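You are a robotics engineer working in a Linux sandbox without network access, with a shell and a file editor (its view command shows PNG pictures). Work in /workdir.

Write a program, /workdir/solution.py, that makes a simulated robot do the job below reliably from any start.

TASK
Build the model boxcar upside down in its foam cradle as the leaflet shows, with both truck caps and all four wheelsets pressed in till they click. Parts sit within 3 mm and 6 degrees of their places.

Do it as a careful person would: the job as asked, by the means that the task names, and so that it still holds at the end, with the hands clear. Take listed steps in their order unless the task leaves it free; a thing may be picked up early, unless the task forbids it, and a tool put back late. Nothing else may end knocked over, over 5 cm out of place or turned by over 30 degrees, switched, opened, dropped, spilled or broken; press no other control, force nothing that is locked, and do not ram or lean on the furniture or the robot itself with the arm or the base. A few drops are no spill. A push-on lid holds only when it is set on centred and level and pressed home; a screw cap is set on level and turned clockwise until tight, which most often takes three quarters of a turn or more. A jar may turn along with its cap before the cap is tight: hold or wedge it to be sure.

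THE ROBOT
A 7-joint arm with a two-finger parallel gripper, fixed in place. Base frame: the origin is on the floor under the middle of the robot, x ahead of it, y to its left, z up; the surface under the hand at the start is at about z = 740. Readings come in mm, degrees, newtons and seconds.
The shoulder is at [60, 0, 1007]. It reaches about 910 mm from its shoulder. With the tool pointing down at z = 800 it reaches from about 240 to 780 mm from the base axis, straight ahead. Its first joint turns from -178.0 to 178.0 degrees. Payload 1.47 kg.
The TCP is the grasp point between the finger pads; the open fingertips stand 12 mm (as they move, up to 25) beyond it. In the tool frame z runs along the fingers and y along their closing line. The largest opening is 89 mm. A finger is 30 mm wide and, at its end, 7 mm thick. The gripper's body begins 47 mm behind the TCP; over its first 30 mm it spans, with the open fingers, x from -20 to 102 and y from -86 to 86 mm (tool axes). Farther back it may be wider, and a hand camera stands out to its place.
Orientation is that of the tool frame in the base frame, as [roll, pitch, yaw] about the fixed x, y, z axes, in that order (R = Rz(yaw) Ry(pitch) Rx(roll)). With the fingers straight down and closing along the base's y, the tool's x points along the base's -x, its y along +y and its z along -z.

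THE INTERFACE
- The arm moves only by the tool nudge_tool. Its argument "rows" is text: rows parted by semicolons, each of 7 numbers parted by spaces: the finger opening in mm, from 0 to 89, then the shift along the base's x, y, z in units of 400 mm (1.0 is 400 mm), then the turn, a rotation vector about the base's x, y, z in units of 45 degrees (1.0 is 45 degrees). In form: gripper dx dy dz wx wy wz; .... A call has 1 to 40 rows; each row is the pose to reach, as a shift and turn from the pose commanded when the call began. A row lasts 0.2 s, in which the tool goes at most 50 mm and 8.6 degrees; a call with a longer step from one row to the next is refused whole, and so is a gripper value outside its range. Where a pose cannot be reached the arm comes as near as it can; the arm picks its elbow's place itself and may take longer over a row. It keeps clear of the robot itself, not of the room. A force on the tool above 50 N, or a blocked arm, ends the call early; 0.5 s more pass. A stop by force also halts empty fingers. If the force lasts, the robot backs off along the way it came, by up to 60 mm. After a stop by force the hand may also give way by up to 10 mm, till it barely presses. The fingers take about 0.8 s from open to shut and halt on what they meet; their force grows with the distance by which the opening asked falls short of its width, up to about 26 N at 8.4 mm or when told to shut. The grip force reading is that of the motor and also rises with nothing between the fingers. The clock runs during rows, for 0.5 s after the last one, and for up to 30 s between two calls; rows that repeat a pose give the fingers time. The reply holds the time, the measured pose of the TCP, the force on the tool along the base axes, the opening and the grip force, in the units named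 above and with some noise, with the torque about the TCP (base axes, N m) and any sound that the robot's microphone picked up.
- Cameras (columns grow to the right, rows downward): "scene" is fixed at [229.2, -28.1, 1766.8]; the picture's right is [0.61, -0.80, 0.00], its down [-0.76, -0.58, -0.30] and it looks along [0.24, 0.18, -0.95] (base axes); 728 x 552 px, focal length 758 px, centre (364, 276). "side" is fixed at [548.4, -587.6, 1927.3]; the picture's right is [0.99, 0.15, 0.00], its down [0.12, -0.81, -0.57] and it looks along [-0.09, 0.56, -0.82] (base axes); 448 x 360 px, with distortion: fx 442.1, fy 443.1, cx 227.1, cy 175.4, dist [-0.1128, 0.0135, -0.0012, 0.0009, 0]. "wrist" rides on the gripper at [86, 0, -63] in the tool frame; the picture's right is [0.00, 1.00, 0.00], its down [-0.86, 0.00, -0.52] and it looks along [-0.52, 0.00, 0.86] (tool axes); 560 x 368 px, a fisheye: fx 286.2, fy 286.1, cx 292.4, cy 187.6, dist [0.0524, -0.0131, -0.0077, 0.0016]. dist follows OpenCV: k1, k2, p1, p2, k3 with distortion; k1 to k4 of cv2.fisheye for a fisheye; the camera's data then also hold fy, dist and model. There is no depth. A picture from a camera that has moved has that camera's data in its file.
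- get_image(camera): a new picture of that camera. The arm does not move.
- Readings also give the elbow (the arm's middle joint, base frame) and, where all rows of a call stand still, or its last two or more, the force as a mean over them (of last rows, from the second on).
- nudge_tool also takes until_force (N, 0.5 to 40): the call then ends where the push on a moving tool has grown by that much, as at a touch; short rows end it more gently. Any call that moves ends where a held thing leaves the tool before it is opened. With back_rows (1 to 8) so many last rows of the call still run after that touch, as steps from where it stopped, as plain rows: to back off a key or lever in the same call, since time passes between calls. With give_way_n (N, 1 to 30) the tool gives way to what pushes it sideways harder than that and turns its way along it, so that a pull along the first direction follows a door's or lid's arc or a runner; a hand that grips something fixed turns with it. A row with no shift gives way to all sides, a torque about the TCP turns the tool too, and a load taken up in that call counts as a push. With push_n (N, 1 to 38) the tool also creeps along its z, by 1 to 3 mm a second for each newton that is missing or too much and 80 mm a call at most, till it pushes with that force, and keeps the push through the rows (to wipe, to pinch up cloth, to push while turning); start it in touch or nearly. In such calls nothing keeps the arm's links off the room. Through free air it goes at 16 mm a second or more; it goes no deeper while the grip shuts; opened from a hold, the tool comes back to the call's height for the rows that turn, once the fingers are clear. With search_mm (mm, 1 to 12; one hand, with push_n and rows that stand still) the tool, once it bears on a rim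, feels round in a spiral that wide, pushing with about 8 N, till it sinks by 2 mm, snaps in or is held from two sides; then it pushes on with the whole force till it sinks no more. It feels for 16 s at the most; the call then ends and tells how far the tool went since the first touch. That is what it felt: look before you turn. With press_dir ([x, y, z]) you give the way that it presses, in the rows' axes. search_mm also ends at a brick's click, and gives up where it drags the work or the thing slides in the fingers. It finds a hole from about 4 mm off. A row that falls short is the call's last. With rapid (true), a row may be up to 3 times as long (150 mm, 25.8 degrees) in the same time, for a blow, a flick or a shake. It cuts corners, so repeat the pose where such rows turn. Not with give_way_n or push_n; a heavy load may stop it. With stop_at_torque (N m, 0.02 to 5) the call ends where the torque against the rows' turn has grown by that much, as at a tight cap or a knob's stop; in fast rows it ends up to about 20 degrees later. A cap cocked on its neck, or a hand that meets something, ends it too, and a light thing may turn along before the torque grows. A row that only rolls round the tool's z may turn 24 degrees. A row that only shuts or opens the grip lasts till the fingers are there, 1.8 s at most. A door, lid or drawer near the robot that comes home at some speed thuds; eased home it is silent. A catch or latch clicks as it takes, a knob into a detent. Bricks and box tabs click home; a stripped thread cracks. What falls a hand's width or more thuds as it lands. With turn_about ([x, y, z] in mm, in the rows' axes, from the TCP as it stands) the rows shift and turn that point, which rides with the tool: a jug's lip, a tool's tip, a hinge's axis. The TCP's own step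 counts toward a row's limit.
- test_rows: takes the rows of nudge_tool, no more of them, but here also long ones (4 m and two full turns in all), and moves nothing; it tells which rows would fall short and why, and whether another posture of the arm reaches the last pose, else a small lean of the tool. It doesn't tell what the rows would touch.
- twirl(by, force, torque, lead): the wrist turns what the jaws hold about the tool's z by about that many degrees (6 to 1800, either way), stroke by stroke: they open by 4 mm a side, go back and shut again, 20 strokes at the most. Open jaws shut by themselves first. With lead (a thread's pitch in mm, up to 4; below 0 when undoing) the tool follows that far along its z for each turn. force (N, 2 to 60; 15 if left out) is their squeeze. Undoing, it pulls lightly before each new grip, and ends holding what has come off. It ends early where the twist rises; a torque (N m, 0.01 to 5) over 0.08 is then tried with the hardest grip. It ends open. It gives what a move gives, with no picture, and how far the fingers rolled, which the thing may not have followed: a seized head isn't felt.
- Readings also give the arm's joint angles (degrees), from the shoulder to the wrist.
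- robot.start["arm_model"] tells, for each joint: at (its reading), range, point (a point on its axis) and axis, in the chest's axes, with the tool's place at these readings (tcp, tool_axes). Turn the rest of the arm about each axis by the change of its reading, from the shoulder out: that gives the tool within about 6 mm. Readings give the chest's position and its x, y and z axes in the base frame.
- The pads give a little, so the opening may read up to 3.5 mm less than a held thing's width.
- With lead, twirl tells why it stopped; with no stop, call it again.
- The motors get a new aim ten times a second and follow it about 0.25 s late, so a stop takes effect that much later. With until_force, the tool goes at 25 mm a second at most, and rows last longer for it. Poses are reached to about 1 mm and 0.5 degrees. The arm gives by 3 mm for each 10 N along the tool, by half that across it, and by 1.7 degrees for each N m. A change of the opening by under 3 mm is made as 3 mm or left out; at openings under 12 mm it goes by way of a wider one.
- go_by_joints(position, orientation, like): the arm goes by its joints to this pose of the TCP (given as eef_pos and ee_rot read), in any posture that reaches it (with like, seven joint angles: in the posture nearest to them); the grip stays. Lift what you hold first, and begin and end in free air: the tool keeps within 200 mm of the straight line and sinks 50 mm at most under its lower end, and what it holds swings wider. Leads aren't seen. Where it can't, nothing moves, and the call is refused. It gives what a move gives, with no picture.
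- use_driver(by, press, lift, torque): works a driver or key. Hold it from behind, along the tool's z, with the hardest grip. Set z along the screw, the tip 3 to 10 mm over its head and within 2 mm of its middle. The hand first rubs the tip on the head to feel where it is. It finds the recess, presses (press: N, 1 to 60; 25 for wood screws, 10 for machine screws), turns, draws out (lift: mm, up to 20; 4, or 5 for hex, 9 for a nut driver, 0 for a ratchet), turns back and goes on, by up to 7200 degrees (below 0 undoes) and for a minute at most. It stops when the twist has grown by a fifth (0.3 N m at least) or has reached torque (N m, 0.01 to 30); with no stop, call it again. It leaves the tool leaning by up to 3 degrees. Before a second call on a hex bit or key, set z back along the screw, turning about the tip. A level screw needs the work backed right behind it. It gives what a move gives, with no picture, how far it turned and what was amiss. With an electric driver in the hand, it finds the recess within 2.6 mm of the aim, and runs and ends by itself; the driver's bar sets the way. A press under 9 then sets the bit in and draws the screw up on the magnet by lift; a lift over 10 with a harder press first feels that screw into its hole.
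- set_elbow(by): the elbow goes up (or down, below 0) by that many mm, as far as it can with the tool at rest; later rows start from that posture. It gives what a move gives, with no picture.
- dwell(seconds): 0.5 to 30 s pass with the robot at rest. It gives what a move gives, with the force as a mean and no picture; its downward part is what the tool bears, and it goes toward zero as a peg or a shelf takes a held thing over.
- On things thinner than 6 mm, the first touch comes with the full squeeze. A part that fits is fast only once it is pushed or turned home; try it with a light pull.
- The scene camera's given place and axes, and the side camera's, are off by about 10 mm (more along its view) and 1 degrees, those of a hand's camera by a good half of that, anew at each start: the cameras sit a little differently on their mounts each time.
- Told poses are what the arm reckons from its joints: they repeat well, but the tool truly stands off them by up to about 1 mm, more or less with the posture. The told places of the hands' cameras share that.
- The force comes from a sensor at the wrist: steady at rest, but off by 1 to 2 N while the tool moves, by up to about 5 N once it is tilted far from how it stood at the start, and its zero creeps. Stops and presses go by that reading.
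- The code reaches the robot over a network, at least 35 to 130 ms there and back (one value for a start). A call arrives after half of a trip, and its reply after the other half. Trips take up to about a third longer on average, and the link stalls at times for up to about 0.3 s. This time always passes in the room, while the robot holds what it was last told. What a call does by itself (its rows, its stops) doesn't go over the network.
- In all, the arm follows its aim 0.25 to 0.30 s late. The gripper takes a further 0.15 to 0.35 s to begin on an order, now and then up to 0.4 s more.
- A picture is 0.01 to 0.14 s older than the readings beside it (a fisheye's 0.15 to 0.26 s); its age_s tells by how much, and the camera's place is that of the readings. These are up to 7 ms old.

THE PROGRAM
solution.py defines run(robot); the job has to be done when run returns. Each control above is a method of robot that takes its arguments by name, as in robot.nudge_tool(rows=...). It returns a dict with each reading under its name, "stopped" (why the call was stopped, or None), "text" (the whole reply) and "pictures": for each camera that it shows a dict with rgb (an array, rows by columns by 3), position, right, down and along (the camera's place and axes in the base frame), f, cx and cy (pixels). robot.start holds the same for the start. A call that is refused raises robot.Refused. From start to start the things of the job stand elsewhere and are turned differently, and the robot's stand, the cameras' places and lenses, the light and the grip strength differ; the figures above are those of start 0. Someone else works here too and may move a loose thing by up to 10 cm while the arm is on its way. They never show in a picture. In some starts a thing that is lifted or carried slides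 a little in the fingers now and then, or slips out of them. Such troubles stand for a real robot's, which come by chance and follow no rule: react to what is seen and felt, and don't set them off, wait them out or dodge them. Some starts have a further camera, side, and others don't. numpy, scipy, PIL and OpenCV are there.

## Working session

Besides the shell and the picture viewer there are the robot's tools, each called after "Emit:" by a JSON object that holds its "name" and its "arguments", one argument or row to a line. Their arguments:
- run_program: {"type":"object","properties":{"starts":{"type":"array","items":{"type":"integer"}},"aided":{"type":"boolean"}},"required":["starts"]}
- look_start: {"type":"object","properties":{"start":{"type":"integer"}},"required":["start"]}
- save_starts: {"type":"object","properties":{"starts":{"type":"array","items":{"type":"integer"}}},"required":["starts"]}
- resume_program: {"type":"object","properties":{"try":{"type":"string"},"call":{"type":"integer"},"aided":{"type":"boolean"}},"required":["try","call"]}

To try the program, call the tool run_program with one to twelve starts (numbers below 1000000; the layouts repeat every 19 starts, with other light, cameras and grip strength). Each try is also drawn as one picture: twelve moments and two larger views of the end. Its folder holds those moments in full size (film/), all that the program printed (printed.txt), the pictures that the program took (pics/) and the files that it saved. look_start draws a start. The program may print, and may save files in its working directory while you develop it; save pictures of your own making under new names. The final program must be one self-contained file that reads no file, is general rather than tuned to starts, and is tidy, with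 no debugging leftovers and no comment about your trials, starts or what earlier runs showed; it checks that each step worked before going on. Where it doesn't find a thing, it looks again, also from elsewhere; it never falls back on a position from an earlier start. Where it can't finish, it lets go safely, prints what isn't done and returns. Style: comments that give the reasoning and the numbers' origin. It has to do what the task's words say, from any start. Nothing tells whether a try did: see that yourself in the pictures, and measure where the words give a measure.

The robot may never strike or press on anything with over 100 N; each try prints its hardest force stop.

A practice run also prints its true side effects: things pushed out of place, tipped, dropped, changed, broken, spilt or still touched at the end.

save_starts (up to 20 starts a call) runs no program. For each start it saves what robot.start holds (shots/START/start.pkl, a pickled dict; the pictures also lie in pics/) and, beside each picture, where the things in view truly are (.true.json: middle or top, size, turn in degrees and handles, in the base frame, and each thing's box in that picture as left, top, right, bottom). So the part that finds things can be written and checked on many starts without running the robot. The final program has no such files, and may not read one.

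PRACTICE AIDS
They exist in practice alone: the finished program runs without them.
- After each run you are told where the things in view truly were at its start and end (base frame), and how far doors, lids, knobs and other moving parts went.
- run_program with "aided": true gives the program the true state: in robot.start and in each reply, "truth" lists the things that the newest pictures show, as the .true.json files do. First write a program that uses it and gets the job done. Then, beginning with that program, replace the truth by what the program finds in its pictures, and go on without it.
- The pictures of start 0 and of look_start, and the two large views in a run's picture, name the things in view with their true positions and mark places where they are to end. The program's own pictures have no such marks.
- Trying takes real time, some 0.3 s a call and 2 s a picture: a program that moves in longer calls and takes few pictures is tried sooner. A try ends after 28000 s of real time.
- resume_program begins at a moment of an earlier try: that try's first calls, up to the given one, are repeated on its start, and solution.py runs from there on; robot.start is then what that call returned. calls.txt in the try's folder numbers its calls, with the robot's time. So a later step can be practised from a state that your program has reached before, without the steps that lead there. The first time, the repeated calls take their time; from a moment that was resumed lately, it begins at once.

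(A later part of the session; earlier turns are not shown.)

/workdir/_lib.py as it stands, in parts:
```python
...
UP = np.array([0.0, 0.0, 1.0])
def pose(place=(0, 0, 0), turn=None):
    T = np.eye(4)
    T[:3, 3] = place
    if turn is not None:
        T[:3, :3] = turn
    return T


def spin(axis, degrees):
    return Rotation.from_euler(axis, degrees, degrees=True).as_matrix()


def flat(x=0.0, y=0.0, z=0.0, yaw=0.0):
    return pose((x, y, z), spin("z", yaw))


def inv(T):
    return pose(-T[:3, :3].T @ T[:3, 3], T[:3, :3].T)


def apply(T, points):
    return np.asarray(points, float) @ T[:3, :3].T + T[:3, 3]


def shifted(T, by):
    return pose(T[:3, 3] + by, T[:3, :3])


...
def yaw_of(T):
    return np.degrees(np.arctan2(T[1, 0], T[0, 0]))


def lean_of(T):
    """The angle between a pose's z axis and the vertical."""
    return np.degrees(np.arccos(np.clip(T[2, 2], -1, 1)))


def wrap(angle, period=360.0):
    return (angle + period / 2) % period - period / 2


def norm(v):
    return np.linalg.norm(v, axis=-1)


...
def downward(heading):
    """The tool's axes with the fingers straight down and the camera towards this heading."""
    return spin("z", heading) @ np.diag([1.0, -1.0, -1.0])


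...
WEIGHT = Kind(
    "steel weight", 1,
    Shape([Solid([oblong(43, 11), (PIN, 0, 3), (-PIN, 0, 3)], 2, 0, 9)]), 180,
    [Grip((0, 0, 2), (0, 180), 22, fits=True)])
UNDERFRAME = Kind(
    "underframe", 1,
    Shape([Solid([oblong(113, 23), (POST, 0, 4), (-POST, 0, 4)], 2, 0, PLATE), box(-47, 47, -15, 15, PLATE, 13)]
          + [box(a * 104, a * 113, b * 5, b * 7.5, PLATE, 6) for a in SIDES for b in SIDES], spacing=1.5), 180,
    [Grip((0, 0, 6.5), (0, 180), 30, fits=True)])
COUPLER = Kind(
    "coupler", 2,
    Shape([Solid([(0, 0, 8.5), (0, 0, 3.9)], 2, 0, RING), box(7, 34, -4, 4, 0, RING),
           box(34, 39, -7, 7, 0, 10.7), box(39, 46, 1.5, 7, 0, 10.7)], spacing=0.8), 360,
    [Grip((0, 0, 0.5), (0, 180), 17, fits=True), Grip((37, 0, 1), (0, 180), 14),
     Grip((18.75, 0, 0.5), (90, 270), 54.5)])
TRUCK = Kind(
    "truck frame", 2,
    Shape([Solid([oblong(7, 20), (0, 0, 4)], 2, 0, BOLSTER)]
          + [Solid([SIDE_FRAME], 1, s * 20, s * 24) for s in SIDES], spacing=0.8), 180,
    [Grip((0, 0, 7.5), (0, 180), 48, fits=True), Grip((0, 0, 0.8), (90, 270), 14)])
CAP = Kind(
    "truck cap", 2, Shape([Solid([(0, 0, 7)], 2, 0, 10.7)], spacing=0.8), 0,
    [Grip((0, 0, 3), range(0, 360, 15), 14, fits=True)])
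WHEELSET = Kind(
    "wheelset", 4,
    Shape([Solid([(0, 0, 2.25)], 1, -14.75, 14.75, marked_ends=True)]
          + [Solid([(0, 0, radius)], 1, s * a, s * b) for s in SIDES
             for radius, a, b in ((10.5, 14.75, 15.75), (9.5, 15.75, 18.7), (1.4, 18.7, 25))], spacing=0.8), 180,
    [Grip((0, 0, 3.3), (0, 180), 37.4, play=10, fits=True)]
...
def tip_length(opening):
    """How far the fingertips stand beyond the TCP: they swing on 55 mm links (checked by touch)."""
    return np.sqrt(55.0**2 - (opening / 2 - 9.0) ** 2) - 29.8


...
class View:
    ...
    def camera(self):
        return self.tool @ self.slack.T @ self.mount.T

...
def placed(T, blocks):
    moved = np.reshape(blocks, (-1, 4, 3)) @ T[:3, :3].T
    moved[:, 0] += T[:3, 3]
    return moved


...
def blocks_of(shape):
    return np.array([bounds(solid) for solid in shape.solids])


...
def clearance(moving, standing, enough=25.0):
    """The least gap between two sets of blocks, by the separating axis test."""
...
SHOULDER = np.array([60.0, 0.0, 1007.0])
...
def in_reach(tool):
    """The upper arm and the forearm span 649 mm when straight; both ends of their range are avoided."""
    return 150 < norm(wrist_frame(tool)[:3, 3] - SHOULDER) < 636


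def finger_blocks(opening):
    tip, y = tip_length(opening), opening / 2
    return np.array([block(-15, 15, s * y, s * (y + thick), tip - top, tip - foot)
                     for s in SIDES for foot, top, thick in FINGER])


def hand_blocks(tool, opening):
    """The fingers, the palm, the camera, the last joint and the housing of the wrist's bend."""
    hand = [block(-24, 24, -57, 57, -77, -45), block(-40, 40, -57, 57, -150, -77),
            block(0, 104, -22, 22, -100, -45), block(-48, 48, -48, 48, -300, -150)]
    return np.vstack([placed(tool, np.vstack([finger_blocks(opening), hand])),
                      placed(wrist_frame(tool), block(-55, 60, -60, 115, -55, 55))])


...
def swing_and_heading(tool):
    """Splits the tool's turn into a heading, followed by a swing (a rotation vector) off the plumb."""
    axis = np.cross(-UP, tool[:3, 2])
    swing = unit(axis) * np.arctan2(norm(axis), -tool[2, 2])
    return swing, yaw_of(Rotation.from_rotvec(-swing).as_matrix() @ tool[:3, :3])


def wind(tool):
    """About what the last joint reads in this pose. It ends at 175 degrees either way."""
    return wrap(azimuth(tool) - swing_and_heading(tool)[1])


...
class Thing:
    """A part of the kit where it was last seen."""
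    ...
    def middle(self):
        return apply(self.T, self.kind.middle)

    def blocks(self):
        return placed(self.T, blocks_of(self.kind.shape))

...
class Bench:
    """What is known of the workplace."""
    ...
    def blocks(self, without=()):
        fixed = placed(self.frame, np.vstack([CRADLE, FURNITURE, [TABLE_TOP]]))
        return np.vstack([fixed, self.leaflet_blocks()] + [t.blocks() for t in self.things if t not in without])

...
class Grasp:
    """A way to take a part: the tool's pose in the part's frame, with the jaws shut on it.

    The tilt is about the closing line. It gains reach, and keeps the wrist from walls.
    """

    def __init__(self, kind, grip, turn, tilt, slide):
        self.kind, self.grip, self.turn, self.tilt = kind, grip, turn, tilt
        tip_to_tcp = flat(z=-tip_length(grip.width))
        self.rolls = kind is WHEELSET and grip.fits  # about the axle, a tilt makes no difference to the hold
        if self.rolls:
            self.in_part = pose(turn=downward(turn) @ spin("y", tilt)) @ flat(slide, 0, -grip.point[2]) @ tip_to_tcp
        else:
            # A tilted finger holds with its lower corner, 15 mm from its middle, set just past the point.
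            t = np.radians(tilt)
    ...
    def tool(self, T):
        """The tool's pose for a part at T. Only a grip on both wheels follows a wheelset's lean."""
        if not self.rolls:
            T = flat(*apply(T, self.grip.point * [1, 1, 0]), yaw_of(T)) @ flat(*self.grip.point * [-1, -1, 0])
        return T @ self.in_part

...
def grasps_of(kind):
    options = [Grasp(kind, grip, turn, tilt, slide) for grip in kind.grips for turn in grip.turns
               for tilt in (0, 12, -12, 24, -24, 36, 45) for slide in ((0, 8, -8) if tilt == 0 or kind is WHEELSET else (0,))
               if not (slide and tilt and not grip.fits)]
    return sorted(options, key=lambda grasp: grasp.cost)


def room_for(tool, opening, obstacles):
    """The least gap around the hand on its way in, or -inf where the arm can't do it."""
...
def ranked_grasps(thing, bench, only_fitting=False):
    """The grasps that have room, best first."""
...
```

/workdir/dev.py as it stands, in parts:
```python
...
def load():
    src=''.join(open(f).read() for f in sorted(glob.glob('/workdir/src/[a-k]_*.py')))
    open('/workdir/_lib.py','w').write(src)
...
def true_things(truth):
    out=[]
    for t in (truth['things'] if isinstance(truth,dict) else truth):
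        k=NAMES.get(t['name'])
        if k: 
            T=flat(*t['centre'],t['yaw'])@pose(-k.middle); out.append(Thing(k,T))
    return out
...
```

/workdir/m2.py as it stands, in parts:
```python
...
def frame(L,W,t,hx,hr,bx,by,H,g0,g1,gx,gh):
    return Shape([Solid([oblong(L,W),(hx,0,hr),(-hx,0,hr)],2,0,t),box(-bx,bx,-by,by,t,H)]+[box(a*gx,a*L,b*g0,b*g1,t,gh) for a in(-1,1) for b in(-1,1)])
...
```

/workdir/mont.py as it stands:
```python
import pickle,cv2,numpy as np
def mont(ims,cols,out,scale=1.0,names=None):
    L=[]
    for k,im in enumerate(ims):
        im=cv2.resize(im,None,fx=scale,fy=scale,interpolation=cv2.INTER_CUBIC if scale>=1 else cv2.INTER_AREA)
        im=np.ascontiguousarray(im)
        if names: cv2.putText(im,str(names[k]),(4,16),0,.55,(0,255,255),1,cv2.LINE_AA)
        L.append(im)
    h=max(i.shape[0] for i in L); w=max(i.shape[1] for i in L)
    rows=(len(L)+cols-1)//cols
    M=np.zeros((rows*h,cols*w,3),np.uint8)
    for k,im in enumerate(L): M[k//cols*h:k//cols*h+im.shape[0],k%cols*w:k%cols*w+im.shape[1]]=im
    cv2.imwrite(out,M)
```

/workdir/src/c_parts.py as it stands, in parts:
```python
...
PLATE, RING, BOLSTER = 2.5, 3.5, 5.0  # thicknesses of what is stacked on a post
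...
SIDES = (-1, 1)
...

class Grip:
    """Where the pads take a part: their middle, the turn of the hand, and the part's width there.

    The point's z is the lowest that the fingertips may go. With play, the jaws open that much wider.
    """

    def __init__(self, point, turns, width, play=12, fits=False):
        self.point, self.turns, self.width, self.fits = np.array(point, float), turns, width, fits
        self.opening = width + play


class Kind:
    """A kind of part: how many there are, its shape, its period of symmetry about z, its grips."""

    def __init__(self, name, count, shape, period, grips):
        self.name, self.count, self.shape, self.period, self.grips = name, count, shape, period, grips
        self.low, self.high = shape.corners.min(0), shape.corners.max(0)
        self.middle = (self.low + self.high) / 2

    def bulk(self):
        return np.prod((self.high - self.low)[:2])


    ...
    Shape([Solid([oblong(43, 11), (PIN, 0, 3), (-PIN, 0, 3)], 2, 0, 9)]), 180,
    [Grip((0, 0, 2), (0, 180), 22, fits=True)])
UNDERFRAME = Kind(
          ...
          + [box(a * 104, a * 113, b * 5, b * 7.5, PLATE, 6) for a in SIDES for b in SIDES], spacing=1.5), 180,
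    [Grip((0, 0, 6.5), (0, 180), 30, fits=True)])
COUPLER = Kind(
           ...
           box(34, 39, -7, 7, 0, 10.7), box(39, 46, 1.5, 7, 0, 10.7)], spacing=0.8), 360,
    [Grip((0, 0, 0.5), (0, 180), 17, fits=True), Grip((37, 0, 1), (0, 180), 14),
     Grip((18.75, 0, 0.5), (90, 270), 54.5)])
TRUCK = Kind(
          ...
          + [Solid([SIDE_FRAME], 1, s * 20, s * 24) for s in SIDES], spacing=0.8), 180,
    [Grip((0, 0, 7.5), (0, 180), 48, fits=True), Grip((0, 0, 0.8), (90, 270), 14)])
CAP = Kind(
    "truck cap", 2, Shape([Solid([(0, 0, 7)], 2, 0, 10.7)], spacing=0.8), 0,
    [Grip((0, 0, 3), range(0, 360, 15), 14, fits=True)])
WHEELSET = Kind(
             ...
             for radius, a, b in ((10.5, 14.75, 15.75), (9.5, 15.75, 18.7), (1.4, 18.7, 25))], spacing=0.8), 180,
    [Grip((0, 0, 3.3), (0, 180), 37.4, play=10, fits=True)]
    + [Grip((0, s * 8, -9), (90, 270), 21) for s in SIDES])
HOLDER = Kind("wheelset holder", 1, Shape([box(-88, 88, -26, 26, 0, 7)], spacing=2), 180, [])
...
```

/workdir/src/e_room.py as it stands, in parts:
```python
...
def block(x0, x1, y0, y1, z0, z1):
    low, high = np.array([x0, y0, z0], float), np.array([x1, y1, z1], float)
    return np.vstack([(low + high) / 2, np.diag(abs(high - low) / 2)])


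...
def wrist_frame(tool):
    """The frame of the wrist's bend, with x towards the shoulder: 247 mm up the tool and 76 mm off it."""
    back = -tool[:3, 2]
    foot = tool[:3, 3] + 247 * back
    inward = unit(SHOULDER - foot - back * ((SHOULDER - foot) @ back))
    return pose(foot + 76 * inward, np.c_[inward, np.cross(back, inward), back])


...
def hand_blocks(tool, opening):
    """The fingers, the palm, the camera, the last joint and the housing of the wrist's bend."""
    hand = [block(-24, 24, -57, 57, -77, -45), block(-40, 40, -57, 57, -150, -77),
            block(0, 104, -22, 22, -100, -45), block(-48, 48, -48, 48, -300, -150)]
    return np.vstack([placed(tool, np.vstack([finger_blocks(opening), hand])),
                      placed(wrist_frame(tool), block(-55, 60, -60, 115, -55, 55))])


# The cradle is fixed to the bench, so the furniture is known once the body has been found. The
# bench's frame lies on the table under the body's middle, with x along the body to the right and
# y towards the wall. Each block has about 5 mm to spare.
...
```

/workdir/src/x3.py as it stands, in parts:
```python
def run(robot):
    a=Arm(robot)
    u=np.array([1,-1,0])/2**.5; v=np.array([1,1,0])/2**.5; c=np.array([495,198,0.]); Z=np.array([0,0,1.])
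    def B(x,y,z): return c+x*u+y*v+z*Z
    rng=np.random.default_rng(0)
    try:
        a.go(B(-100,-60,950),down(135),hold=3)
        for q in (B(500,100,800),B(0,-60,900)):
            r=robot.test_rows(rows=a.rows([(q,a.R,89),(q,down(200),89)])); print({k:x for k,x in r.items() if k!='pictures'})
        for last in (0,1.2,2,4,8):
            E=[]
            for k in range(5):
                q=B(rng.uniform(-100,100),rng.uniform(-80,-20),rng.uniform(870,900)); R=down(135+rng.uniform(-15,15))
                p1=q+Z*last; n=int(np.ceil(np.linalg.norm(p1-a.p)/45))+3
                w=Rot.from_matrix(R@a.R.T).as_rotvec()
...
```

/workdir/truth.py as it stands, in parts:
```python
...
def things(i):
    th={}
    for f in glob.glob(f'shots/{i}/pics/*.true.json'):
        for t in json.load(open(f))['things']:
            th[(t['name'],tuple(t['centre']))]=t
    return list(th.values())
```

```bash
cd /workdir && cat > lay.py <<'E'
from dev import *
import json,time,os
def layouts():
    out={}
    for f in sorted(glob.glob('shots/*/start.pkl'),key=lambda f:int(f.split('/')[1])):
        s=int(f.split('/')[1])
        J=[json.load(open(x)) for x in glob.glob(f[:-9]+'pics/*.true.json')]
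        T={}
        for j in J:
            for t in (j['things'] if isinstance(j,dict) else j): T[(t['name'],tuple(t['centre']))]=t
        T=list(T.values())
        body=[t for t in T if t['name']=='boxcar body']
        if not body: continue
        body=body[0]
        b=Bench(flat(*body['centre'][:2],804,body['yaw'])); b.things=true_things(T)
        lf=[t for t in T if 'leaflet' in t['name']]
        if lf: c=apply(inv(b.frame),lf[0]['centre']); b.leaflet=b.frame@flat(c[0],c[1]-68,0,wrap(lf[0]['yaw']-yaw_of(b.frame),180)); b.lf=lf[0]
        out[s]=b
    return out
if __name__=='__main__':
  for s,b in layouts().items():
    for t in b.things:
        if ranked_grasps(t,b): continue
        obs=b.blocks(without=[t]); best=[]
        for g in grasps_of(t.kind):
            best.append((room_for(g.tool(t.T),g.grip.opening,obs),g))
        r,g=max(best,key=lambda x:x[0]); tool=g.tool(t.T)
        H=hand_blocks(tool,g.grip.opening)
        C=np.array([[clearance(H[i:i+1],obs[j:j+1])-(6 if i>7 else 0) for j in range(len(obs))] for i in range(len(H))])
        i,j=np.unravel_index(C.argmin(),C.shape)
        L=inv(b.frame)@b.leaflet if b.leaflet is not None else np.eye(4)
        print(s,t.kind.name,apply(inv(b.frame),t.middle())[:2].round(),round(wrap(yaw_of(t.T)-yaw_of(b.frame))),'r',round(norm((t.middle()-SHOULDER)[:2])),'room %.1f'%r,'w',g.grip.width,'turn',g.turn,'tilt',g.tilt,'hand',i,'obst',j,'leaf',L[:2,3].round(),round(yaw_of(L),1))
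E
python lay.py
```

```text
0 truck cap [-62. -50.] 95 r 411 room -5.6 w 14 turn 195 tilt 0 hand 1 obst 0 leaf [-23.  59.] 1.0
2 truck frame [303. 124.] 148 r 710 room -21.3 w 14 turn 270 tilt 0 hand 9 obst 14 leaf [29. 64.] -2.0
3 steel weight [-250.   89.] -64 r 650 room -47.8 w 22 turn 180 tilt 45 hand 10 obst 12 leaf [0. 0.] 0.0
3 wheelset [257. 105.] 6 r 752 room -47.6 w 21 turn 270 tilt -24 hand 1 obst 13 leaf [0. 0.] 0.0
3 wheelset [384. 111.] 77 r 827 room -21.2 w 37.4 turn 0 tilt 36 hand 8 obst 12 leaf [0. 0.] 0.0
4 wheelset [262. 104.] -128 r 739 room -23.2 w 37.4 turn 180 tilt 45 hand 3 obst 12 leaf [-1. 74.] 0.0
6 steel weight [-292.  111.] -44 r 602 room -8.0 w 22 turn 180 tilt 0 hand 9 obst 12 leaf [-5. 67.] 1.0
7 truck frame [327. 150.] -158 r 808 room -45.0 w 48 turn 180 tilt 36 hand 11 obst 12 leaf [-13.  60.] 1.0
8 coupler [-150.   10.] -87 r 459 room 0.4 w 54.5 turn 270 tilt 0 hand 7 obst 12 leaf [-42.  67.] 1.0
9 wheelset [281. 154.] -45 r 740 room -9.1 w 37.4 turn 180 tilt 36 hand 10 obst 4 leaf [ 0. 65.] 1.0
9 truck cap [-388.    2.] -78 r 594 room -3.8 w 14 turn 75 tilt -24 hand 4 obst 5 leaf [ 0. 65.] 1.0
11 truck frame [264.  78.] 117 r 789 room -25.5 w 14 turn 270 tilt 24 hand 8 obst 12 leaf [-1. 74.] 0.0
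11 wheelset [381.  47.] -1 r 844 room -inf w 37.4 turn 0 tilt 0 hand 10 obst 7 leaf [-1. 74.] 0.0
12 underframe [-42. -87.] -2 r 338 room 0.8 w 30 turn 0 tilt 0 hand 3 obst 1 leaf [ 0. 73.] -0.0
13 coupler [-13. -55.] 167 r 445 room -2.8 w 54.5 turn 270 tilt 0 hand 8 obst 1 leaf [ 0. 73.] 0.0
16 truck frame [298. 118.] -45 r 803 room -38.6 w 14 turn 90 tilt 24 hand 9 obst 12 leaf [18. 61.] -1.0
```

```bash
cd /workdir && python - <<'E'
from lay import *
B=layouts(); print(list(B))
for p in sorted(glob.glob('runs/007*')):
    s=int(p.split('start')[1])
    if not os.path.exists(p+'/leaf.pkl') or s%19 not in B: continue
    lf=pickle.load(open(p+'/leaf.pkl','rb')); b=B[s%19]
    if lf is None: continue
    L=inv(b.frame)@lf
    print(s,s%19,L[:2,3],round(yaw_of(L),1), (apply(inv(b.frame),b.lf['centre']),b.lf['size'],wrap(b.lf['yaw']-yaw_of(b.frame),180)) if hasattr(b,'lf') else None)
for s,b in B.items(): print(s,apply(inv(b.frame),SHOULDER)[:2].round(),end='; ')
E
```

```text
[0, 1, 2, 3, 4, 5, 6, 7, 8, 9, 10, 11, 12, 13, 15, 16, 17]
21 2 [29.11 67.12] -2.5 (array([ 28.99, 132.23, 145.  ]), [420.0, 136.0, 290.0], np.float64(-2.0))
22 3 [ 2.97 66.02] -0.0 None
24 5 [28.5  55.43] 0.5 (array([ 28., 124., 145.]), [420.0, 136.0, 290.0], np.float64(0.9999999999999858))
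28 9 [ 0.22 65.5 ] 0.5 (array([  0.  , 132.94, 145.  ]), [420.0, 136.0, 290.0], np.float64(1.0))
31 12 [-0.21 74.14] 0.3 (array([  0., 141., 145.]), [420.0, 136.0, 290.0], np.float64(-1.4210854715202004e-14))
32 13 [ 0.72 74.09] -0.2 (array([  0.  , 141.42, 145.  ]), [420.0, 136.0, 290.0], np.float64(0.0))
34 15 [-28.7  61.6] 0.2 (array([-30., 128., 145.]), [420.0, 136.0, 290.0], np.float64(-1.4210854715202004e-14))
35 16 [16.41 62.08] -1.0 (array([ 17.68, 129.4 , 145.  ]), [420.0, 136.0, 290.0], np.float64(-1.0))
0 [-168. -448.]; 1 [  33. -498.]; 2 [-118. -448.]; 3 [-117. -547.]; 4 [-168. -497.]; 5 [  90. -480.]; 6 [ -67. -448.]; 7 [-217. -448.]; 8 [-118. -448.]; 9 [ -68. -498.]; 10 [-117. -648.]; 11 [-218. -547.]; 12 [-210. -380.]; 13 [  33. -498.]; 15 [  90. -480.]; 16 [-218. -498.]; 17 [-168. -448.]; 
```

```bash
cd /workdir && cat mont.py && python - <<'E'
import cv2,numpy as np
from mont import mont
ims=[cv2.imread(f'shots/{s}/pics/000_scene.png') for s in (2,7,11,16)]
cv2.imwrite('v/a.png',np.vstack([np.hstack(ims[:2]),np.hstack(ims[2:])]))
E
```

```text
import pickle,cv2,numpy as np
def mont(ims,cols,out,scale=1.0,names=None):
    L=[]
    for k,im in enumerate(ims):
        im=cv2.resize(im,None,fx=scale,fy=scale,interpolation=cv2.INTER_CUBIC if scale>=1 else cv2.INTER_AREA)
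        im=np.ascontiguousarray(im)
        if names: cv2.putText(im,str(names[k]),(4,16),0,.55,(0,255,255),1,cv2.LINE_AA)
        L.append(im)
    h=max(i.shape[0] for i in L); w=max(i.shape[1] for i in L)
    rows=(len(L)+cols-1)//cols
    M=np.zeros((rows*h,cols*w,3),np.uint8)
    for k,im in enumerate(L): M[k//cols*h:k//cols*h+im.shape[0],k%cols*w:k%cols*w+im.shape[1]]=im
    cv2.imwrite(out,M)
```

View /workdir/v/a.png

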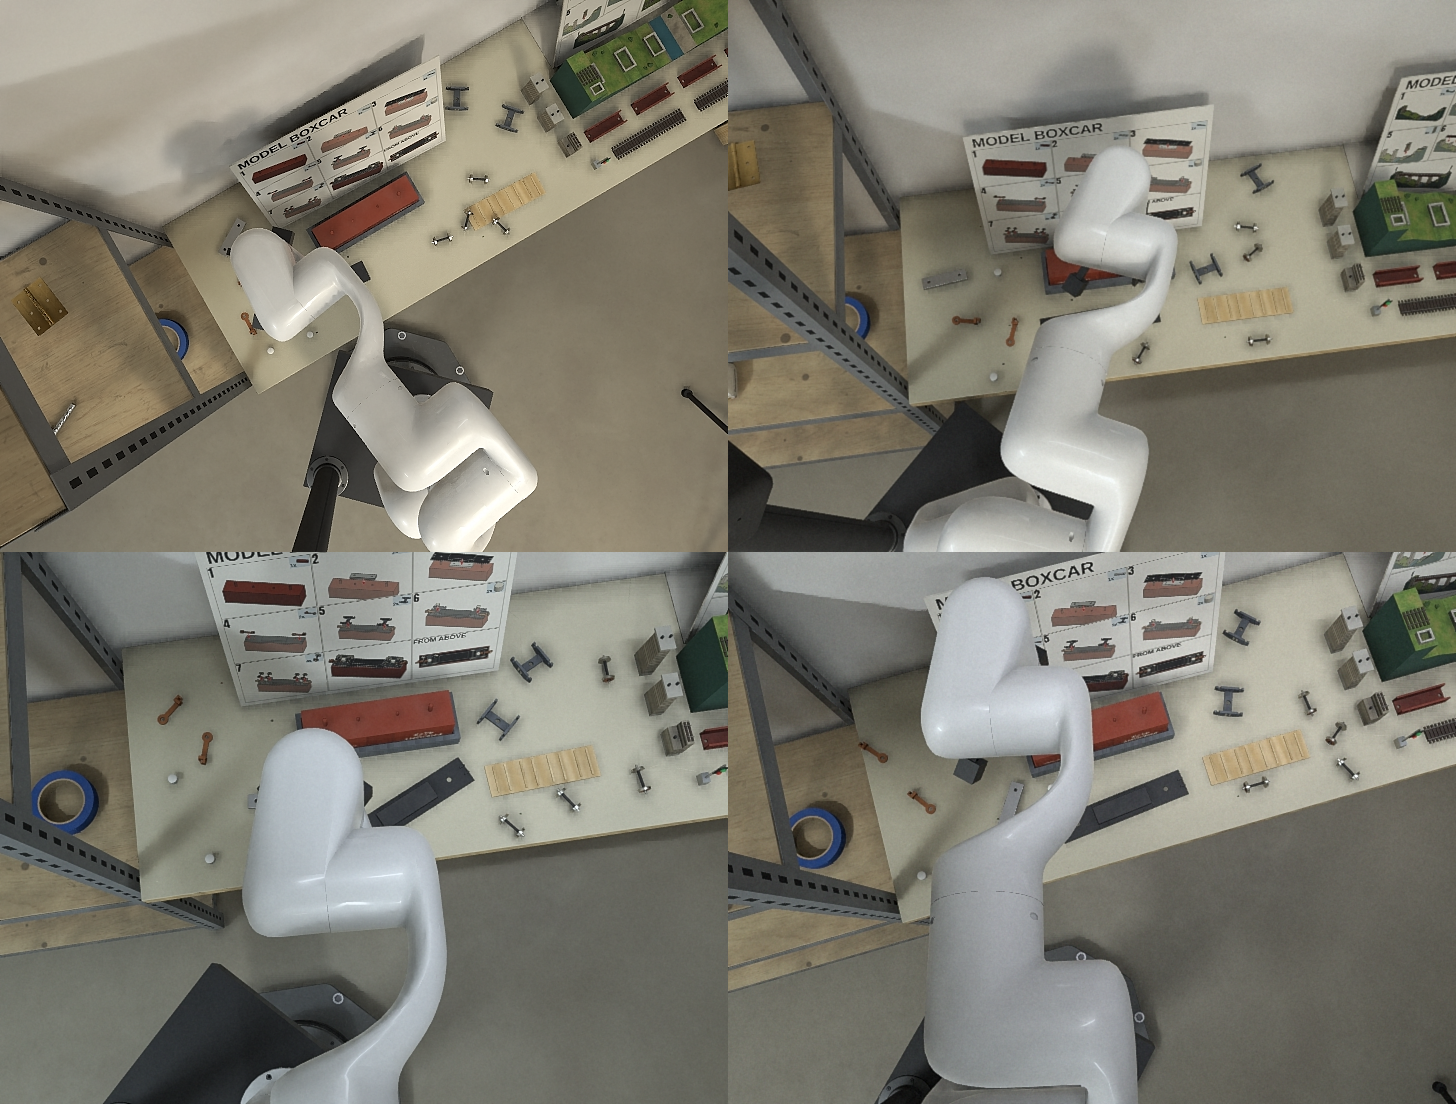

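```bash
cd /workdir && cat > src/i_grasp.py <<'E'
# ---------------------------------------------------------------- choosing a grasp

HOVER = 45.0  # the last picture of a part is taken from this far back along the fingers


class Grasp:
    """A way to take a part: the tool's pose in the part's frame, with the jaws shut on it.

    The tilt, about the closing line, gains reach and keeps the wrist from walls. The slide runs
    along the pads. With a skew, the pads meet the part at an angle. A part is fitted only from a
    square and upright grasp; the others serve to bring it to where there is room for that.
    """

    def __init__(self, kind, grip, turn, tilt=0, slide=0, skew=0):
        self.kind, self.grip, self.turn, self.skew = kind, grip, turn, skew
        axes, tip_to_tcp = downward(turn + skew) @ spin("y", tilt), flat(z=-tip_length(grip.width))
        self.rolls = kind is WHEELSET and grip.fits and not skew  # a tilt about the axle leaves the hold as it is
        self.fits = grip.fits and not skew and (self.rolls or not tilt)
        if self.rolls:
            in_tips = flat(slide, 0, -grip.point[2]) @ tip_to_tcp
            self.in_part = pose(turn=axes) @ in_tips
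            self.in_hand = inv(pose(turn=downward(turn)) @ in_tips)
        else:
            # A tilted finger holds with its lower corner, 15 mm from its middle, set just past the point.
            t = np.radians(tilt)
            ahead = np.sign(tilt) * (15 * np.cos(t) - 6) + slide
            tip = grip.point + spin("z", turn + skew) @ (ahead, 0, 15 * abs(np.sin(t)))
            self.in_part = pose(tip, axes) @ tip_to_tcp
            self.in_hand = inv(self.in_part)
        self.cost = abs(tilt) * (0.3 if self.rolls else 1) + abs(slide) + 2 * abs(skew) + 100 * (not self.fits)

    @functools.cached_property
    def span(self):
        """The narrowest opening at which the fingers pass the part."""
        if not self.skew or self.kind is CAP:
            return self.grip.width
        free = (w for w in np.arange(self.grip.width, 89)
                if clearance(placed(self.in_part, finger_blocks(w)), blocks_of(self.kind.shape)) > 0)
        return next(free, 89)

    def tool(self, T):
        """The tool's pose for a part at T. Only a grip on both wheels follows a wheelset's lean."""
        if not self.rolls:
            T = flat(*apply(T, self.grip.point * [1, 1, 0]), yaw_of(T)) @ flat(*self.grip.point * [-1, -1, 0])
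        return T @ self.in_part


@functools.lru_cache(None)
def grasps_of(kind):
    skews = (0,) if kind is CAP else (0, 10, -10, 20, -20, 30, -30)
    options = [Grasp(kind, grip, *how) for grip in kind.grips
               for how in itertools.product(grip.turns, (0, 12, -12, 24, -24, 34, 43, 50), (0, 5, -5, 9, -9), skews)
               if not (how[2] and (how[3] or abs(how[1]) > 24))]
    return sorted(options, key=lambda grasp: grasp.cost)


def room_for(tool, opening, obstacles):
    """The least gap around the hand on its way in and up, or -inf where the arm can't do that."""
    way = [tool @ flat(z=-back) for back in (0, HOVER / 2, HOVER)] + [shifted(tool, 30 * UP)]
    if opening > 89 or not all(in_reach(T) and abs(wind(T)) < 150 for T in way):
        return -np.inf
    fingers = len(finger_blocks(opening))
    hands = [hand_blocks(T, opening) for T in way]
    # The fingers go by close pictures. The rest needs 4 mm more, as its shape is known only roughly.
    return min(clearance(np.vstack([hand[:fingers] for hand in hands]), obstacles),
               clearance(np.vstack([hand[fingers:] for hand in hands]), obstacles) - 4)


def ranked_grasps(thing, bench, dearest=np.inf):
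    """The few best grasps that have room, as (cost, grasp, opening)."""
    obstacles, options = bench.blocks(without=[thing]), []
    for grasp in grasps_of(thing.kind):
        if grasp.cost > (options[3][0] if len(options) > 3 else dearest):
            break
        tool = grasp.tool(thing.T)
        for play in (12, 6):
            room = room_for(tool, grasp.span + play, obstacles)
            if room > 0.5:
                # A coupler is seen best with its knuckle towards the camera.
                blind = thing.kind is COUPLER and grasp.turn == 180
                cost = grasp.cost + 8 * max(0, 3.3 - room) + 12 - play + 0.02 * abs(wind(tool)) + 10 * blind
                options = sorted(options + [(cost, grasp, grasp.span + play)], key=lambda option: option[0])
            if not -5 < room < 3:
                break
    return options[:4]
E
cat > t_grasp.py <<'E'
from lay import *
def why(t,b):
    obs=b.blocks(without=[t]); best=[]
    for g in grasps_of(t.kind):
        best.append((room_for(g.tool(t.T),g.span+6,obs),g))
    r,g=max(best,key=lambda x:x[0]); tool=g.tool(t.T)
    H=hand_blocks(tool,g.span+6)
    C=np.array([[clearance(H[i:i+1],obs[j:j+1])-(4 if i>7 else 0) for j in range(len(obs))] for i in range(len(H))])
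    i,j=np.unravel_index(C.argmin(),C.shape)
    return 'NONE %s %s yaw %d r %d room %.1f hand %d obst %d'%(t.kind.name,apply(inv(b.frame),t.middle())[:2].round(),wrap(yaw_of(t.T)-yaw_of(b.frame)),norm((t.middle()-SHOULDER)[:2]),r,i,j)
for s,b in layouts().items():
    if s==3: b.leaflet=b.frame@flat(3,66)
    out=[];t0=time.time()
    for kind in (WEIGHT,UNDERFRAME,COUPLER,TRUCK,CAP,WHEELSET):
        while any(t.kind is kind for t in b.things):
            R=[(ranked_grasps(t,b),t) for t in b.things if t.kind is kind]
            G,t=min(R,key=lambda x:x[0][0][0] if x[0] else 1e9)
            if not G: out.append(why(t,b))
            elif G[0][0]>15:
                g=G[0][1]; out.append('%s w%d o%d t%d s%d c%d'%(t.kind.name[:7],g.grip.width,G[0][2],lean_of(g.in_part@pose(turn=spin('x',180))),g.skew,G[0][0]))
            b.things.remove(t)
    print(s,round(time.time()-t0,1),out)
E
python t_grasp.py
```

```text
0 3.3 ['truck f w14 o26 t0 s0 c102', 'NONE truck cap [-62. -50.] yaw 95 r 411 room -3.6 hand 1 obst 0']
1 1.7 ['steel w w22 o34 t42 s0 c144', 'truck c w14 o26 t12 s0 c116', 'wheelse w37 o43 t50 s0 c27']
2 1.8 ['truck f w14 o26 t42 s0 c143', 'truck f w48 o71 t23 s-20 c165']
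3 2.3 ['steel w w22 o40 t50 s-20 c207', 'truck f w14 o26 t0 s0 c108', 'wheelse w21 o33 t23 s0 c124', 'wheelse w21 o33 t42 s0 c143', 'wheelse w37 o54 t43 s-20 c183']
4 0.9 ['truck f w14 o26 t0 s0 c102', 'wheelse w21 o48 t23 s-20 c166']
5 0.7 ['coupler w17 o23 t0 s0 c39']
6 1.1 ['steel w w22 o48 t23 s-30 c200', 'coupler w14 o20 t0 s0 c112']
7 0.8 ['truck f w14 o76 t42 s-20 c184']
8 1.9 ['coupler w54 o60 t0 s0 c113', 'truck f w48 o68 t12 s10 c134', 'wheelse w37 o49 t50 s0 c23']
9 3.1 ['truck f w48 o60 t34 s0 c134', 'truck c w14 o26 t12 s0 c114', 'truck c w14 o26 t23 s0 c131', 'wheelse w37 o52 t23 s-10 c146']
10 0.4 ['wheelse w21 o33 t12 s0 c112', 'wheelse w21 o33 t34 s0 c134']
11 0.6 ['coupler w17 o29 t0 s0 c19', 'truck f w48 o66 t42 s-10 c164', 'wheelse w37 o52 t50 s10 c170']
12 0.7 ['coupler w54 o66 t12 s0 c112']
13 2.6 ['coupler w54 o66 t0 s0 c101', 'coupler w54 o68 t50 s10 c180', 'truck f w14 o26 t34 s0 c134', 'truck c w14 o26 t23 s0 c126']
15 0.6 ['truck f w48 o54 t0 s0 c30', 'truck f w14 o26 t0 s0 c101']
16 1.5 ['coupler w17 o29 t42 s0 c143', 'NONE truck frame [298. 118.] yaw -44 r 803 room -19.7 hand 3 obst 13', 'wheelse w21 o33 t23 s0 c124']
17 0.7 ['truck f w14 o26 t23 s0 c131', 'wheelse w21 o33 t12 s0 c121']
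```

```bash
cd /workdir && python - <<'E'
from lay import *
b=layouts()[16]
t=min(b.things,key=lambda t:norm(apply(inv(b.frame),t.middle())[:2]-(298,118)))
print(apply(inv(b.frame),b.lf['centre']),(inv(b.frame)@b.leaflet)[:2,3])
obs=b.blocks(without=[t])
for g in grasps_of(t.kind):
    tool=g.tool(t.T)
    r=room_for(tool,g.span+6,obs)
    if r>-60:
        H=hand_blocks(tool,g.span+6)
        C=np.array([[clearance(H[i:i+1],obs[j:j+1])-(4 if i>7 else 0) for j in range(len(obs))] for i in range(len(H))])
        i,j=np.unravel_index(C.argmin(),C.shape)
        print(g.grip.width,g.turn,g.skew,round(lean_of(tool@pose(turn=spin('x',180)))),'head',round(wrap(swing_and_heading(tool)[1]-yaw_of(b.frame))),round(r,1),i,j,g.span)
E
```

```text
[ 17.68 129.4  145.  ] [17.68 61.4 ]
14 90 0 24 head 45 -37.6 9 12 14
14 90 0 24 head 45 -38.6 9 12 14
14 90 0 24 head 45 -38.2 9 12 14
14 90 0 34 head 45 -39.7 9 12 14
14 90 0 43 head 45 -42.6 9 12 14
14 90 10 24 head 55 -27.2 9 12 58
14 90 -10 24 head 35 -47.2 9 12 58
14 90 0 50 head 45 -40.9 8 12 14
14 90 10 34 head 55 -28.5 9 12 18
14 90 -10 34 head 35 -51.9 9 12 18
14 90 10 43 head 55 -31.8 8 12 58
14 90 -10 43 head 35 -51.2 9 12 58
14 90 20 24 head 65 -22.4 9 12 64
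14 90 10 50 head 55 -35.3 8 12 58
14 90 -10 50 head 35 -52.5 9 12 58
14 90 20 34 head 65 -24.8 3 13 64
14 90 20 43 head 65 -29.0 3 13 64
14 90 20 50 head 65 -26.2 3 13 64
14 90 30 34 head 75 -19.7 3 13 68
14 90 30 43 head 75 -20.1 3 12 68
14 90 30 50 head 75 -21.7 3 12 68
```

```bash
cd /workdir && python - <<'E'
s=open('src/c_parts.py').read()
a=s.index('class Grip:'); b=s.index('class Kind:')
s=s[:a]+'''class Grip:
    """A place on a part where the pads can take it: the hand's turns there, and the part's width.

    The fingertips go down to the point's z, or to the floor at the lowest; the faces reach up to top.
    """

    def __init__(self, point, floor, top, width, turns=(0, 180)):
        self.point, self.floor, self.top, self.width, self.turns = np.array(point, float), floor, top, width, turns


'''+s[b:]
s=s.replace('''its period of symmetry about z, its grips."""''','''its period of symmetry about z, its grips.

    It is fitted with the first of these grips.
    """''')
s=s.replace("[Grip((0, 0, 2), (0, 180), 22, fits=True)])","[Grip((x, 0, 2), 0.5, 9, 22) for x in (0, -25, 25)])")
s=s.replace("[Grip((0, 0, 6.5), (0, 180), 30, fits=True)])","[Grip((x, 0, 5), 3, 13, 30) for x in (0, -28, 28)])")
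s=s.replace('''[Grip((0, 0, 0.5), (0, 180), 17, fits=True), Grip((37, 0, 1), (0, 180), 14),
     Grip((18.75, 0, 0.5), (90, 270), 54.5)])''','''[Grip((0, 0, 0.5), 0.5, RING, 17), Grip((37, 0, 2), 0.5, 10.7, 14), Grip((18.75, 0, 0.5), 0.5, RING, 54.5, (90, 270))])''')
s=s.replace('''[Grip((0, 0, 7.5), (0, 180), 48, fits=True), Grip((0, 0, 0.8), (90, 270), 14)])''','''[Grip((0, 0, 5), 0.5, 16, 48), Grip((0, 0, 0.8), 0.5, BOLSTER, 14, (90, 270))]
    + [Grip((0, s * 22, 7), 6, 16, 4) for s in SIDES])''')
s=s.replace("[Grip((0, 0, 3), range(0, 360, 15), 14, fits=True)])","[Grip((0, 0, 3), 0.5, 10.7, 14, range(0, 360, 15))])")
s=s.replace('''[Grip((0, 0, 3.3), (0, 180), 37.4, play=10, fits=True)]
    + [Grip((0, s * 8, -9), (90, 270), 21) for s in SIDES])''','''[Grip((0, 0, 3.3), 3.3, 9.5, 37.4)] + [Grip((0, s * 8, -7), -10, 1, 21, (90, 270)) for s in SIDES])''')
open('src/c_parts.py','w').write(s)

s=open('src/i_grasp.py').read()
a=s.index('class Grasp:'); b=s.index('    def tool(self, T):')
s=s[:a]+'''class Grasp:
    """A way to take a part: the tool's pose in the part's frame, with the jaws shut on it.

    The tilt, about the closing line, gains reach and keeps the wrist from walls. The slide runs
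    along the pads. With a skew, the pads meet the part at an angle. A part is fitted only from a
    square and upright grasp; the others serve to bring it to where there is room for that.
    """

    def __init__(self, kind, grip, turn, tilt, slide, skew):
        self.kind, self.grip, self.turn, self.skew = kind, grip, turn, skew
        axes, tip_to_tcp = downward(turn + skew) @ spin("y", tilt), flat(z=-tip_length(grip.width))
        first = grip is kind.grips[0]
        self.rolls = first and kind is WHEELSET  # a tilt about the axle leaves the hold as it is
        self.fits = first and not skew and (self.rolls or not tilt)
        if self.rolls:
            in_tips = flat(slide, 0, -grip.point[2]) @ tip_to_tcp
            self.in_part = pose(turn=axes) @ in_tips
            self.in_hand = inv(pose(turn=downward(turn)) @ in_tips)
            self.depth = grip.top - grip.point[2]
        else:
            # The lower corner of a tilted fingertip, 15 mm from its middle, has to stay off the floor.
            t = np.radians(tilt)
            height = max(grip.point[2], grip.floor + 15 * abs(np.sin(t)))
            self.in_part = flat(*grip.point[:2], height, turn + skew) @ flat(slide, yaw=-turn - skew)
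            self.in_part = self.in_part @ pose(turn=axes) @ tip_to_tcp
            self.in_hand = inv(self.in_part)
            self.depth = grip.top - height + slide * np.tan(t) if abs(slide) < 15 * np.cos(t) - 1.5 else 0
        # The pads' edges meet skewed faces sooner.
        s = np.radians(abs(skew))
        self.span = (grip.width + 30 * np.sin(s)) / np.cos(s)
        self.cost = (abs(tilt) * (0.3 if self.rolls else 1) + abs(slide) + 2 * abs(skew)
                     + (0 if self.fits else 100 + 8 * max(0, 5 - self.depth)))

    @functools.cached_property
    def passes(self):
        """Whether the fingers get past the rest of the part."""
        fingers = placed(self.in_part, finger_blocks(self.span + 6))
        return self.rolls or not self.skew or clearance(fingers, blocks_of(self.kind.shape)) > 1

'''+s[b:]
s=s.replace('''    skews = (0,) if kind is CAP else (0, 10, -10, 20, -20, 30, -30)
    options = [Grasp(kind, grip, *how) for grip in kind.grips
               for how in itertools.product(grip.turns, (0, 12, -12, 24, -24, 34, 43, 50), (0, 5, -5, 9, -9), skews)
               if not (how[2] and (how[3] or abs(how[1]) > 24))]
    return sorted(options, key=lambda grasp: grasp.cost)
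''','''    tilts, skews = (0, 12, -12, 24, -24, 34, 43, 50), (0,) if kind is CAP else (0, 15, -15, 30, -30, 45, -45)
    options = [Grasp(kind, grip, *how) for grip in kind.grips
               for how in itertools.product(grip.turns, tilts, (0, 5, -5, 9, -9), skews)]
    # Beyond 30 degrees of skew, only a thin wall is sure to swing in line with the pads.
    sound = [grasp for grasp in options if grasp.depth > 2.4 and (abs(grasp.skew) < 45 or grasp.grip.width < 10)]
    return sorted(sound, key=lambda grasp: grasp.cost)
''')
s=s.replace('''            if room > 0.5:
''','''            if room > 0.5 and grasp.passes:
''')
open('src/i_grasp.py','w').write(s)
E
python t_grasp.py
```

```text
0 3.6 ['truck f w4 o16 t0 s0 c100', 'NONE truck cap [-62. -50.] yaw 95 r 411 room -0.1 hand 10 obst 2']
1 1.6 ['steel w w22 o34 t12 s0 c122', 'truck c w14 o26 t12 s0 c114', 'wheelse w37 o43 t50 s0 c27']
2 0.7 ['truck f w4 o16 t12 s0 c113', 'truck f w4 o16 t12 s0 c113']
3 3.1 ['steel w w22 o36 t50 s-15 c224', 'truck f w4 o16 t0 s0 c101', 'wheelse w21 o33 t23 s0 c125', 'wheelse w37 o58 t50 s-15 c145', 'wheelse w21 o33 t42 s0 c148']
4 1.7 ['truck f w14 o26 t0 s0 c109', 'wheelse w21 o53 t12 s-30 c174']
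5 0.9 ['coupler w17 o23 t0 s0 c39']
6 1.8 ['steel w w22 o54 t11 s30 c189', 'coupler w14 o20 t0 s0 c112']
7 1.2 ['truck f w4 o24 t23 s15 c159']
8 2.7 ['coupler w54 o60 t0 s0 c129', 'truck f w4 o16 t12 s0 c119', 'wheelse w37 o49 t50 s0 c23']
9 2.6 ['truck f w4 o16 t23 s0 c129', 'truck c w14 o26 t12 s0 c114', 'truck c w14 o26 t12 s0 c123', 'wheelse w37 o58 t23 s-15 c139']
10 0.4 ['wheelse w21 o33 t12 s0 c112', 'wheelse w21 o33 t34 s0 c139']
11 0.5 ['coupler w17 o29 t0 s0 c19', 'truck f w4 o16 t50 s0 c160', 'wheelse w37 o58 t42 s15 c143']
12 0.8 ['coupler w14 o26 t12 s0 c113']
13 2.7 ['coupler w14 o26 t0 s0 c110', 'NONE coupler [-13. -55.] yaw 167 r 444 room -0.8 hand 8 obst 1', 'truck f w4 o16 t0 s0 c101', 'truck c w14 o26 t12 s0 c120']
15 0.7 ['truck f w48 o54 t0 s0 c30', 'truck f w14 o26 t0 s0 c107']
16 1.7 ['coupler w14 o45 t23 s30 c219', 'truck f w4 o27 t34 s-30 c207', 'wheelse w21 o33 t23 s0 c124']
17 0.8 ['truck f w4 o16 t0 s0 c109', 'wheelse w21 o33 t12 s0 c112']
```

```bash
cd /workdir && python - <<'E'
s=open('src/e_room.py').read()
s=s.replace('''    """The fingers, the palm, the camera, the last joint and the housing of the wrist's bend."""
    hand = [block(-24, 24, -57, 57, -77, -45), block(-40, 40, -57, 57, -150, -77),
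            block(0, 104, -22, 22, -100, -45), block(-48, 48, -48, 48, -300, -150)]
    return np.vstack([placed(tool, np.vstack([finger_blocks(opening), hand])),
                      placed(wrist_frame(tool), block(-55, 60, -60, 115, -55, 55))])
''','''    """The fingers, the palm, the camera, the last joint and the housing of the wrist's bend.

    The first are known well. The rest, measured from afar, have 4 mm and more to spare.
    """
    hand = [block(-24, 24, -58, 58, -77, -45), block(-44, 44, -61, 61, -150, -77),
            block(0, 105, -24, 24, -100, -45), block(-52, 52, -52, 52, -300, -150)]
    return np.vstack([placed(tool, np.vstack([finger_blocks(opening), hand])),
                      placed(wrist_frame(tool), block(-60, 65, -65, 120, -60, 60))])
''')
open('src/e_room.py','w').write(s)
s=open('src/i_grasp.py').read()
a=s.index('    fingers = len(finger_blocks(opening))'); b=s.index('def ranked_grasps')
s=s[:a]+'''    return clearance(np.vstack([hand_blocks(T, opening) for T in way]), obstacles)


'''+s[b:]
s=s.replace("abs(wind(T)) < 150","abs(wind(T)) < 170")
s=s.replace('''                cost = grasp.cost + 8 * max(0, 3.3 - room) + 12 - play + 0.02 * abs(wind(tool)) + 10 * blind
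''','''                wound = 0.02 * abs(wind(tool)) + 2 * max(0, abs(wind(tool)) - 145)
                cost = grasp.cost + 8 * max(0, 3.3 - room) + 12 - play + wound + 10 * blind
''')
open('src/i_grasp.py','w').write(s)
s=open('t_grasp.py').read()
s=s.replace("-(4 if i>7 else 0)","")
s=s.replace('''            b.things.remove(t)
''','''            b.things.remove(t)
        for T in {WEIGHT:[flat()],UNDERFRAME:[flat()],TRUCK:[flat(80,0,6),flat(-80,0,6)],COUPLER:[flat(80,0,2.5),flat(-80,0,2.5,180)]}.get(kind,[]): b.things.append(Thing(kind,b.body@T))
''')
s=s.replace('''for s,b in layouts().items():
''','''rng=np.random.default_rng(0)
for s,b in layouts().items():
''')
open('t_grasp.py','w').write(s)
E
python t_grasp.py
```

```text
0 3.4 ['truck f w4 o16 t0 s0 c100', 'truck c w14 o26 t0 s0 c52']
1 2.1 ['steel w w22 o34 t12 s0 c112', 'truck c w14 o26 t12 s0 c114', 'wheelse w37 o43 t50 s0 c27']
2 0.7 ['truck f w4 o16 t12 s0 c113', 'truck f w4 o16 t12 s0 c113']
3 3.4 ['steel w w22 o36 t50 s-15 c224', 'truck f w4 o16 t0 s0 c101', 'wheelse w21 o33 t23 s0 c125', 'wheelse w37 o58 t50 s-15 c145', 'wheelse w21 o33 t42 s0 c148']
4 1.8 ['truck f w4 o16 t0 s0 c105', 'wheelse w21 o41 t34 s-15 c170']
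5 0.9 ['coupler w17 o23 t0 s0 c39', 'truck f w48 o60 t0 s0 c20']
6 1.8 ['steel w w22 o48 t23 s-30 c201', 'coupler w14 o20 t0 s0 c112']
7 1.4 ['truck f w4 o24 t23 s15 c159']
8 2.6 ['coupler w54 o60 t0 s0 c129', 'truck f w48 o60 t0 s0 c29', 'wheelse w37 o49 t50 s0 c23']
9 2.9 ['truck f w48 o60 t0 s0 c34', 'truck c w14 o26 t12 s0 c114', 'truck c w14 o26 t12 s0 c123', 'wheelse w37 o58 t23 s-15 c139']
10 0.5 ['wheelse w21 o33 t12 s0 c112', 'wheelse w21 o33 t34 s0 c139']
11 0.6 ['truck f w4 o16 t50 s0 c160', 'wheelse w37 o58 t42 s15 c143']
12 0.9 ['coupler w14 o26 t12 s0 c113']
13 3.1 ['coupler w17 o29 t0 s0 c41', 'NONE coupler [-13. -55.] yaw 167 r 444 room -0.6 hand 5 obst 0', 'truck f w4 o16 t0 s0 c101', 'truck c w14 o26 t23 s0 c132']
15 0.8 ['truck f w48 o60 t0 s0 c30', 'truck f w48 o54 t0 s0 c30']
16 2.1 ['coupler w14 o45 t23 s30 c219', 'truck f w4 o27 t34 s-30 c206', 'wheelse w21 o33 t12 s0 c113']
17 1.1 ['truck f w4 o16 t0 s0 c109', 'wheelse w21 o33 t12 s0 c112']
```

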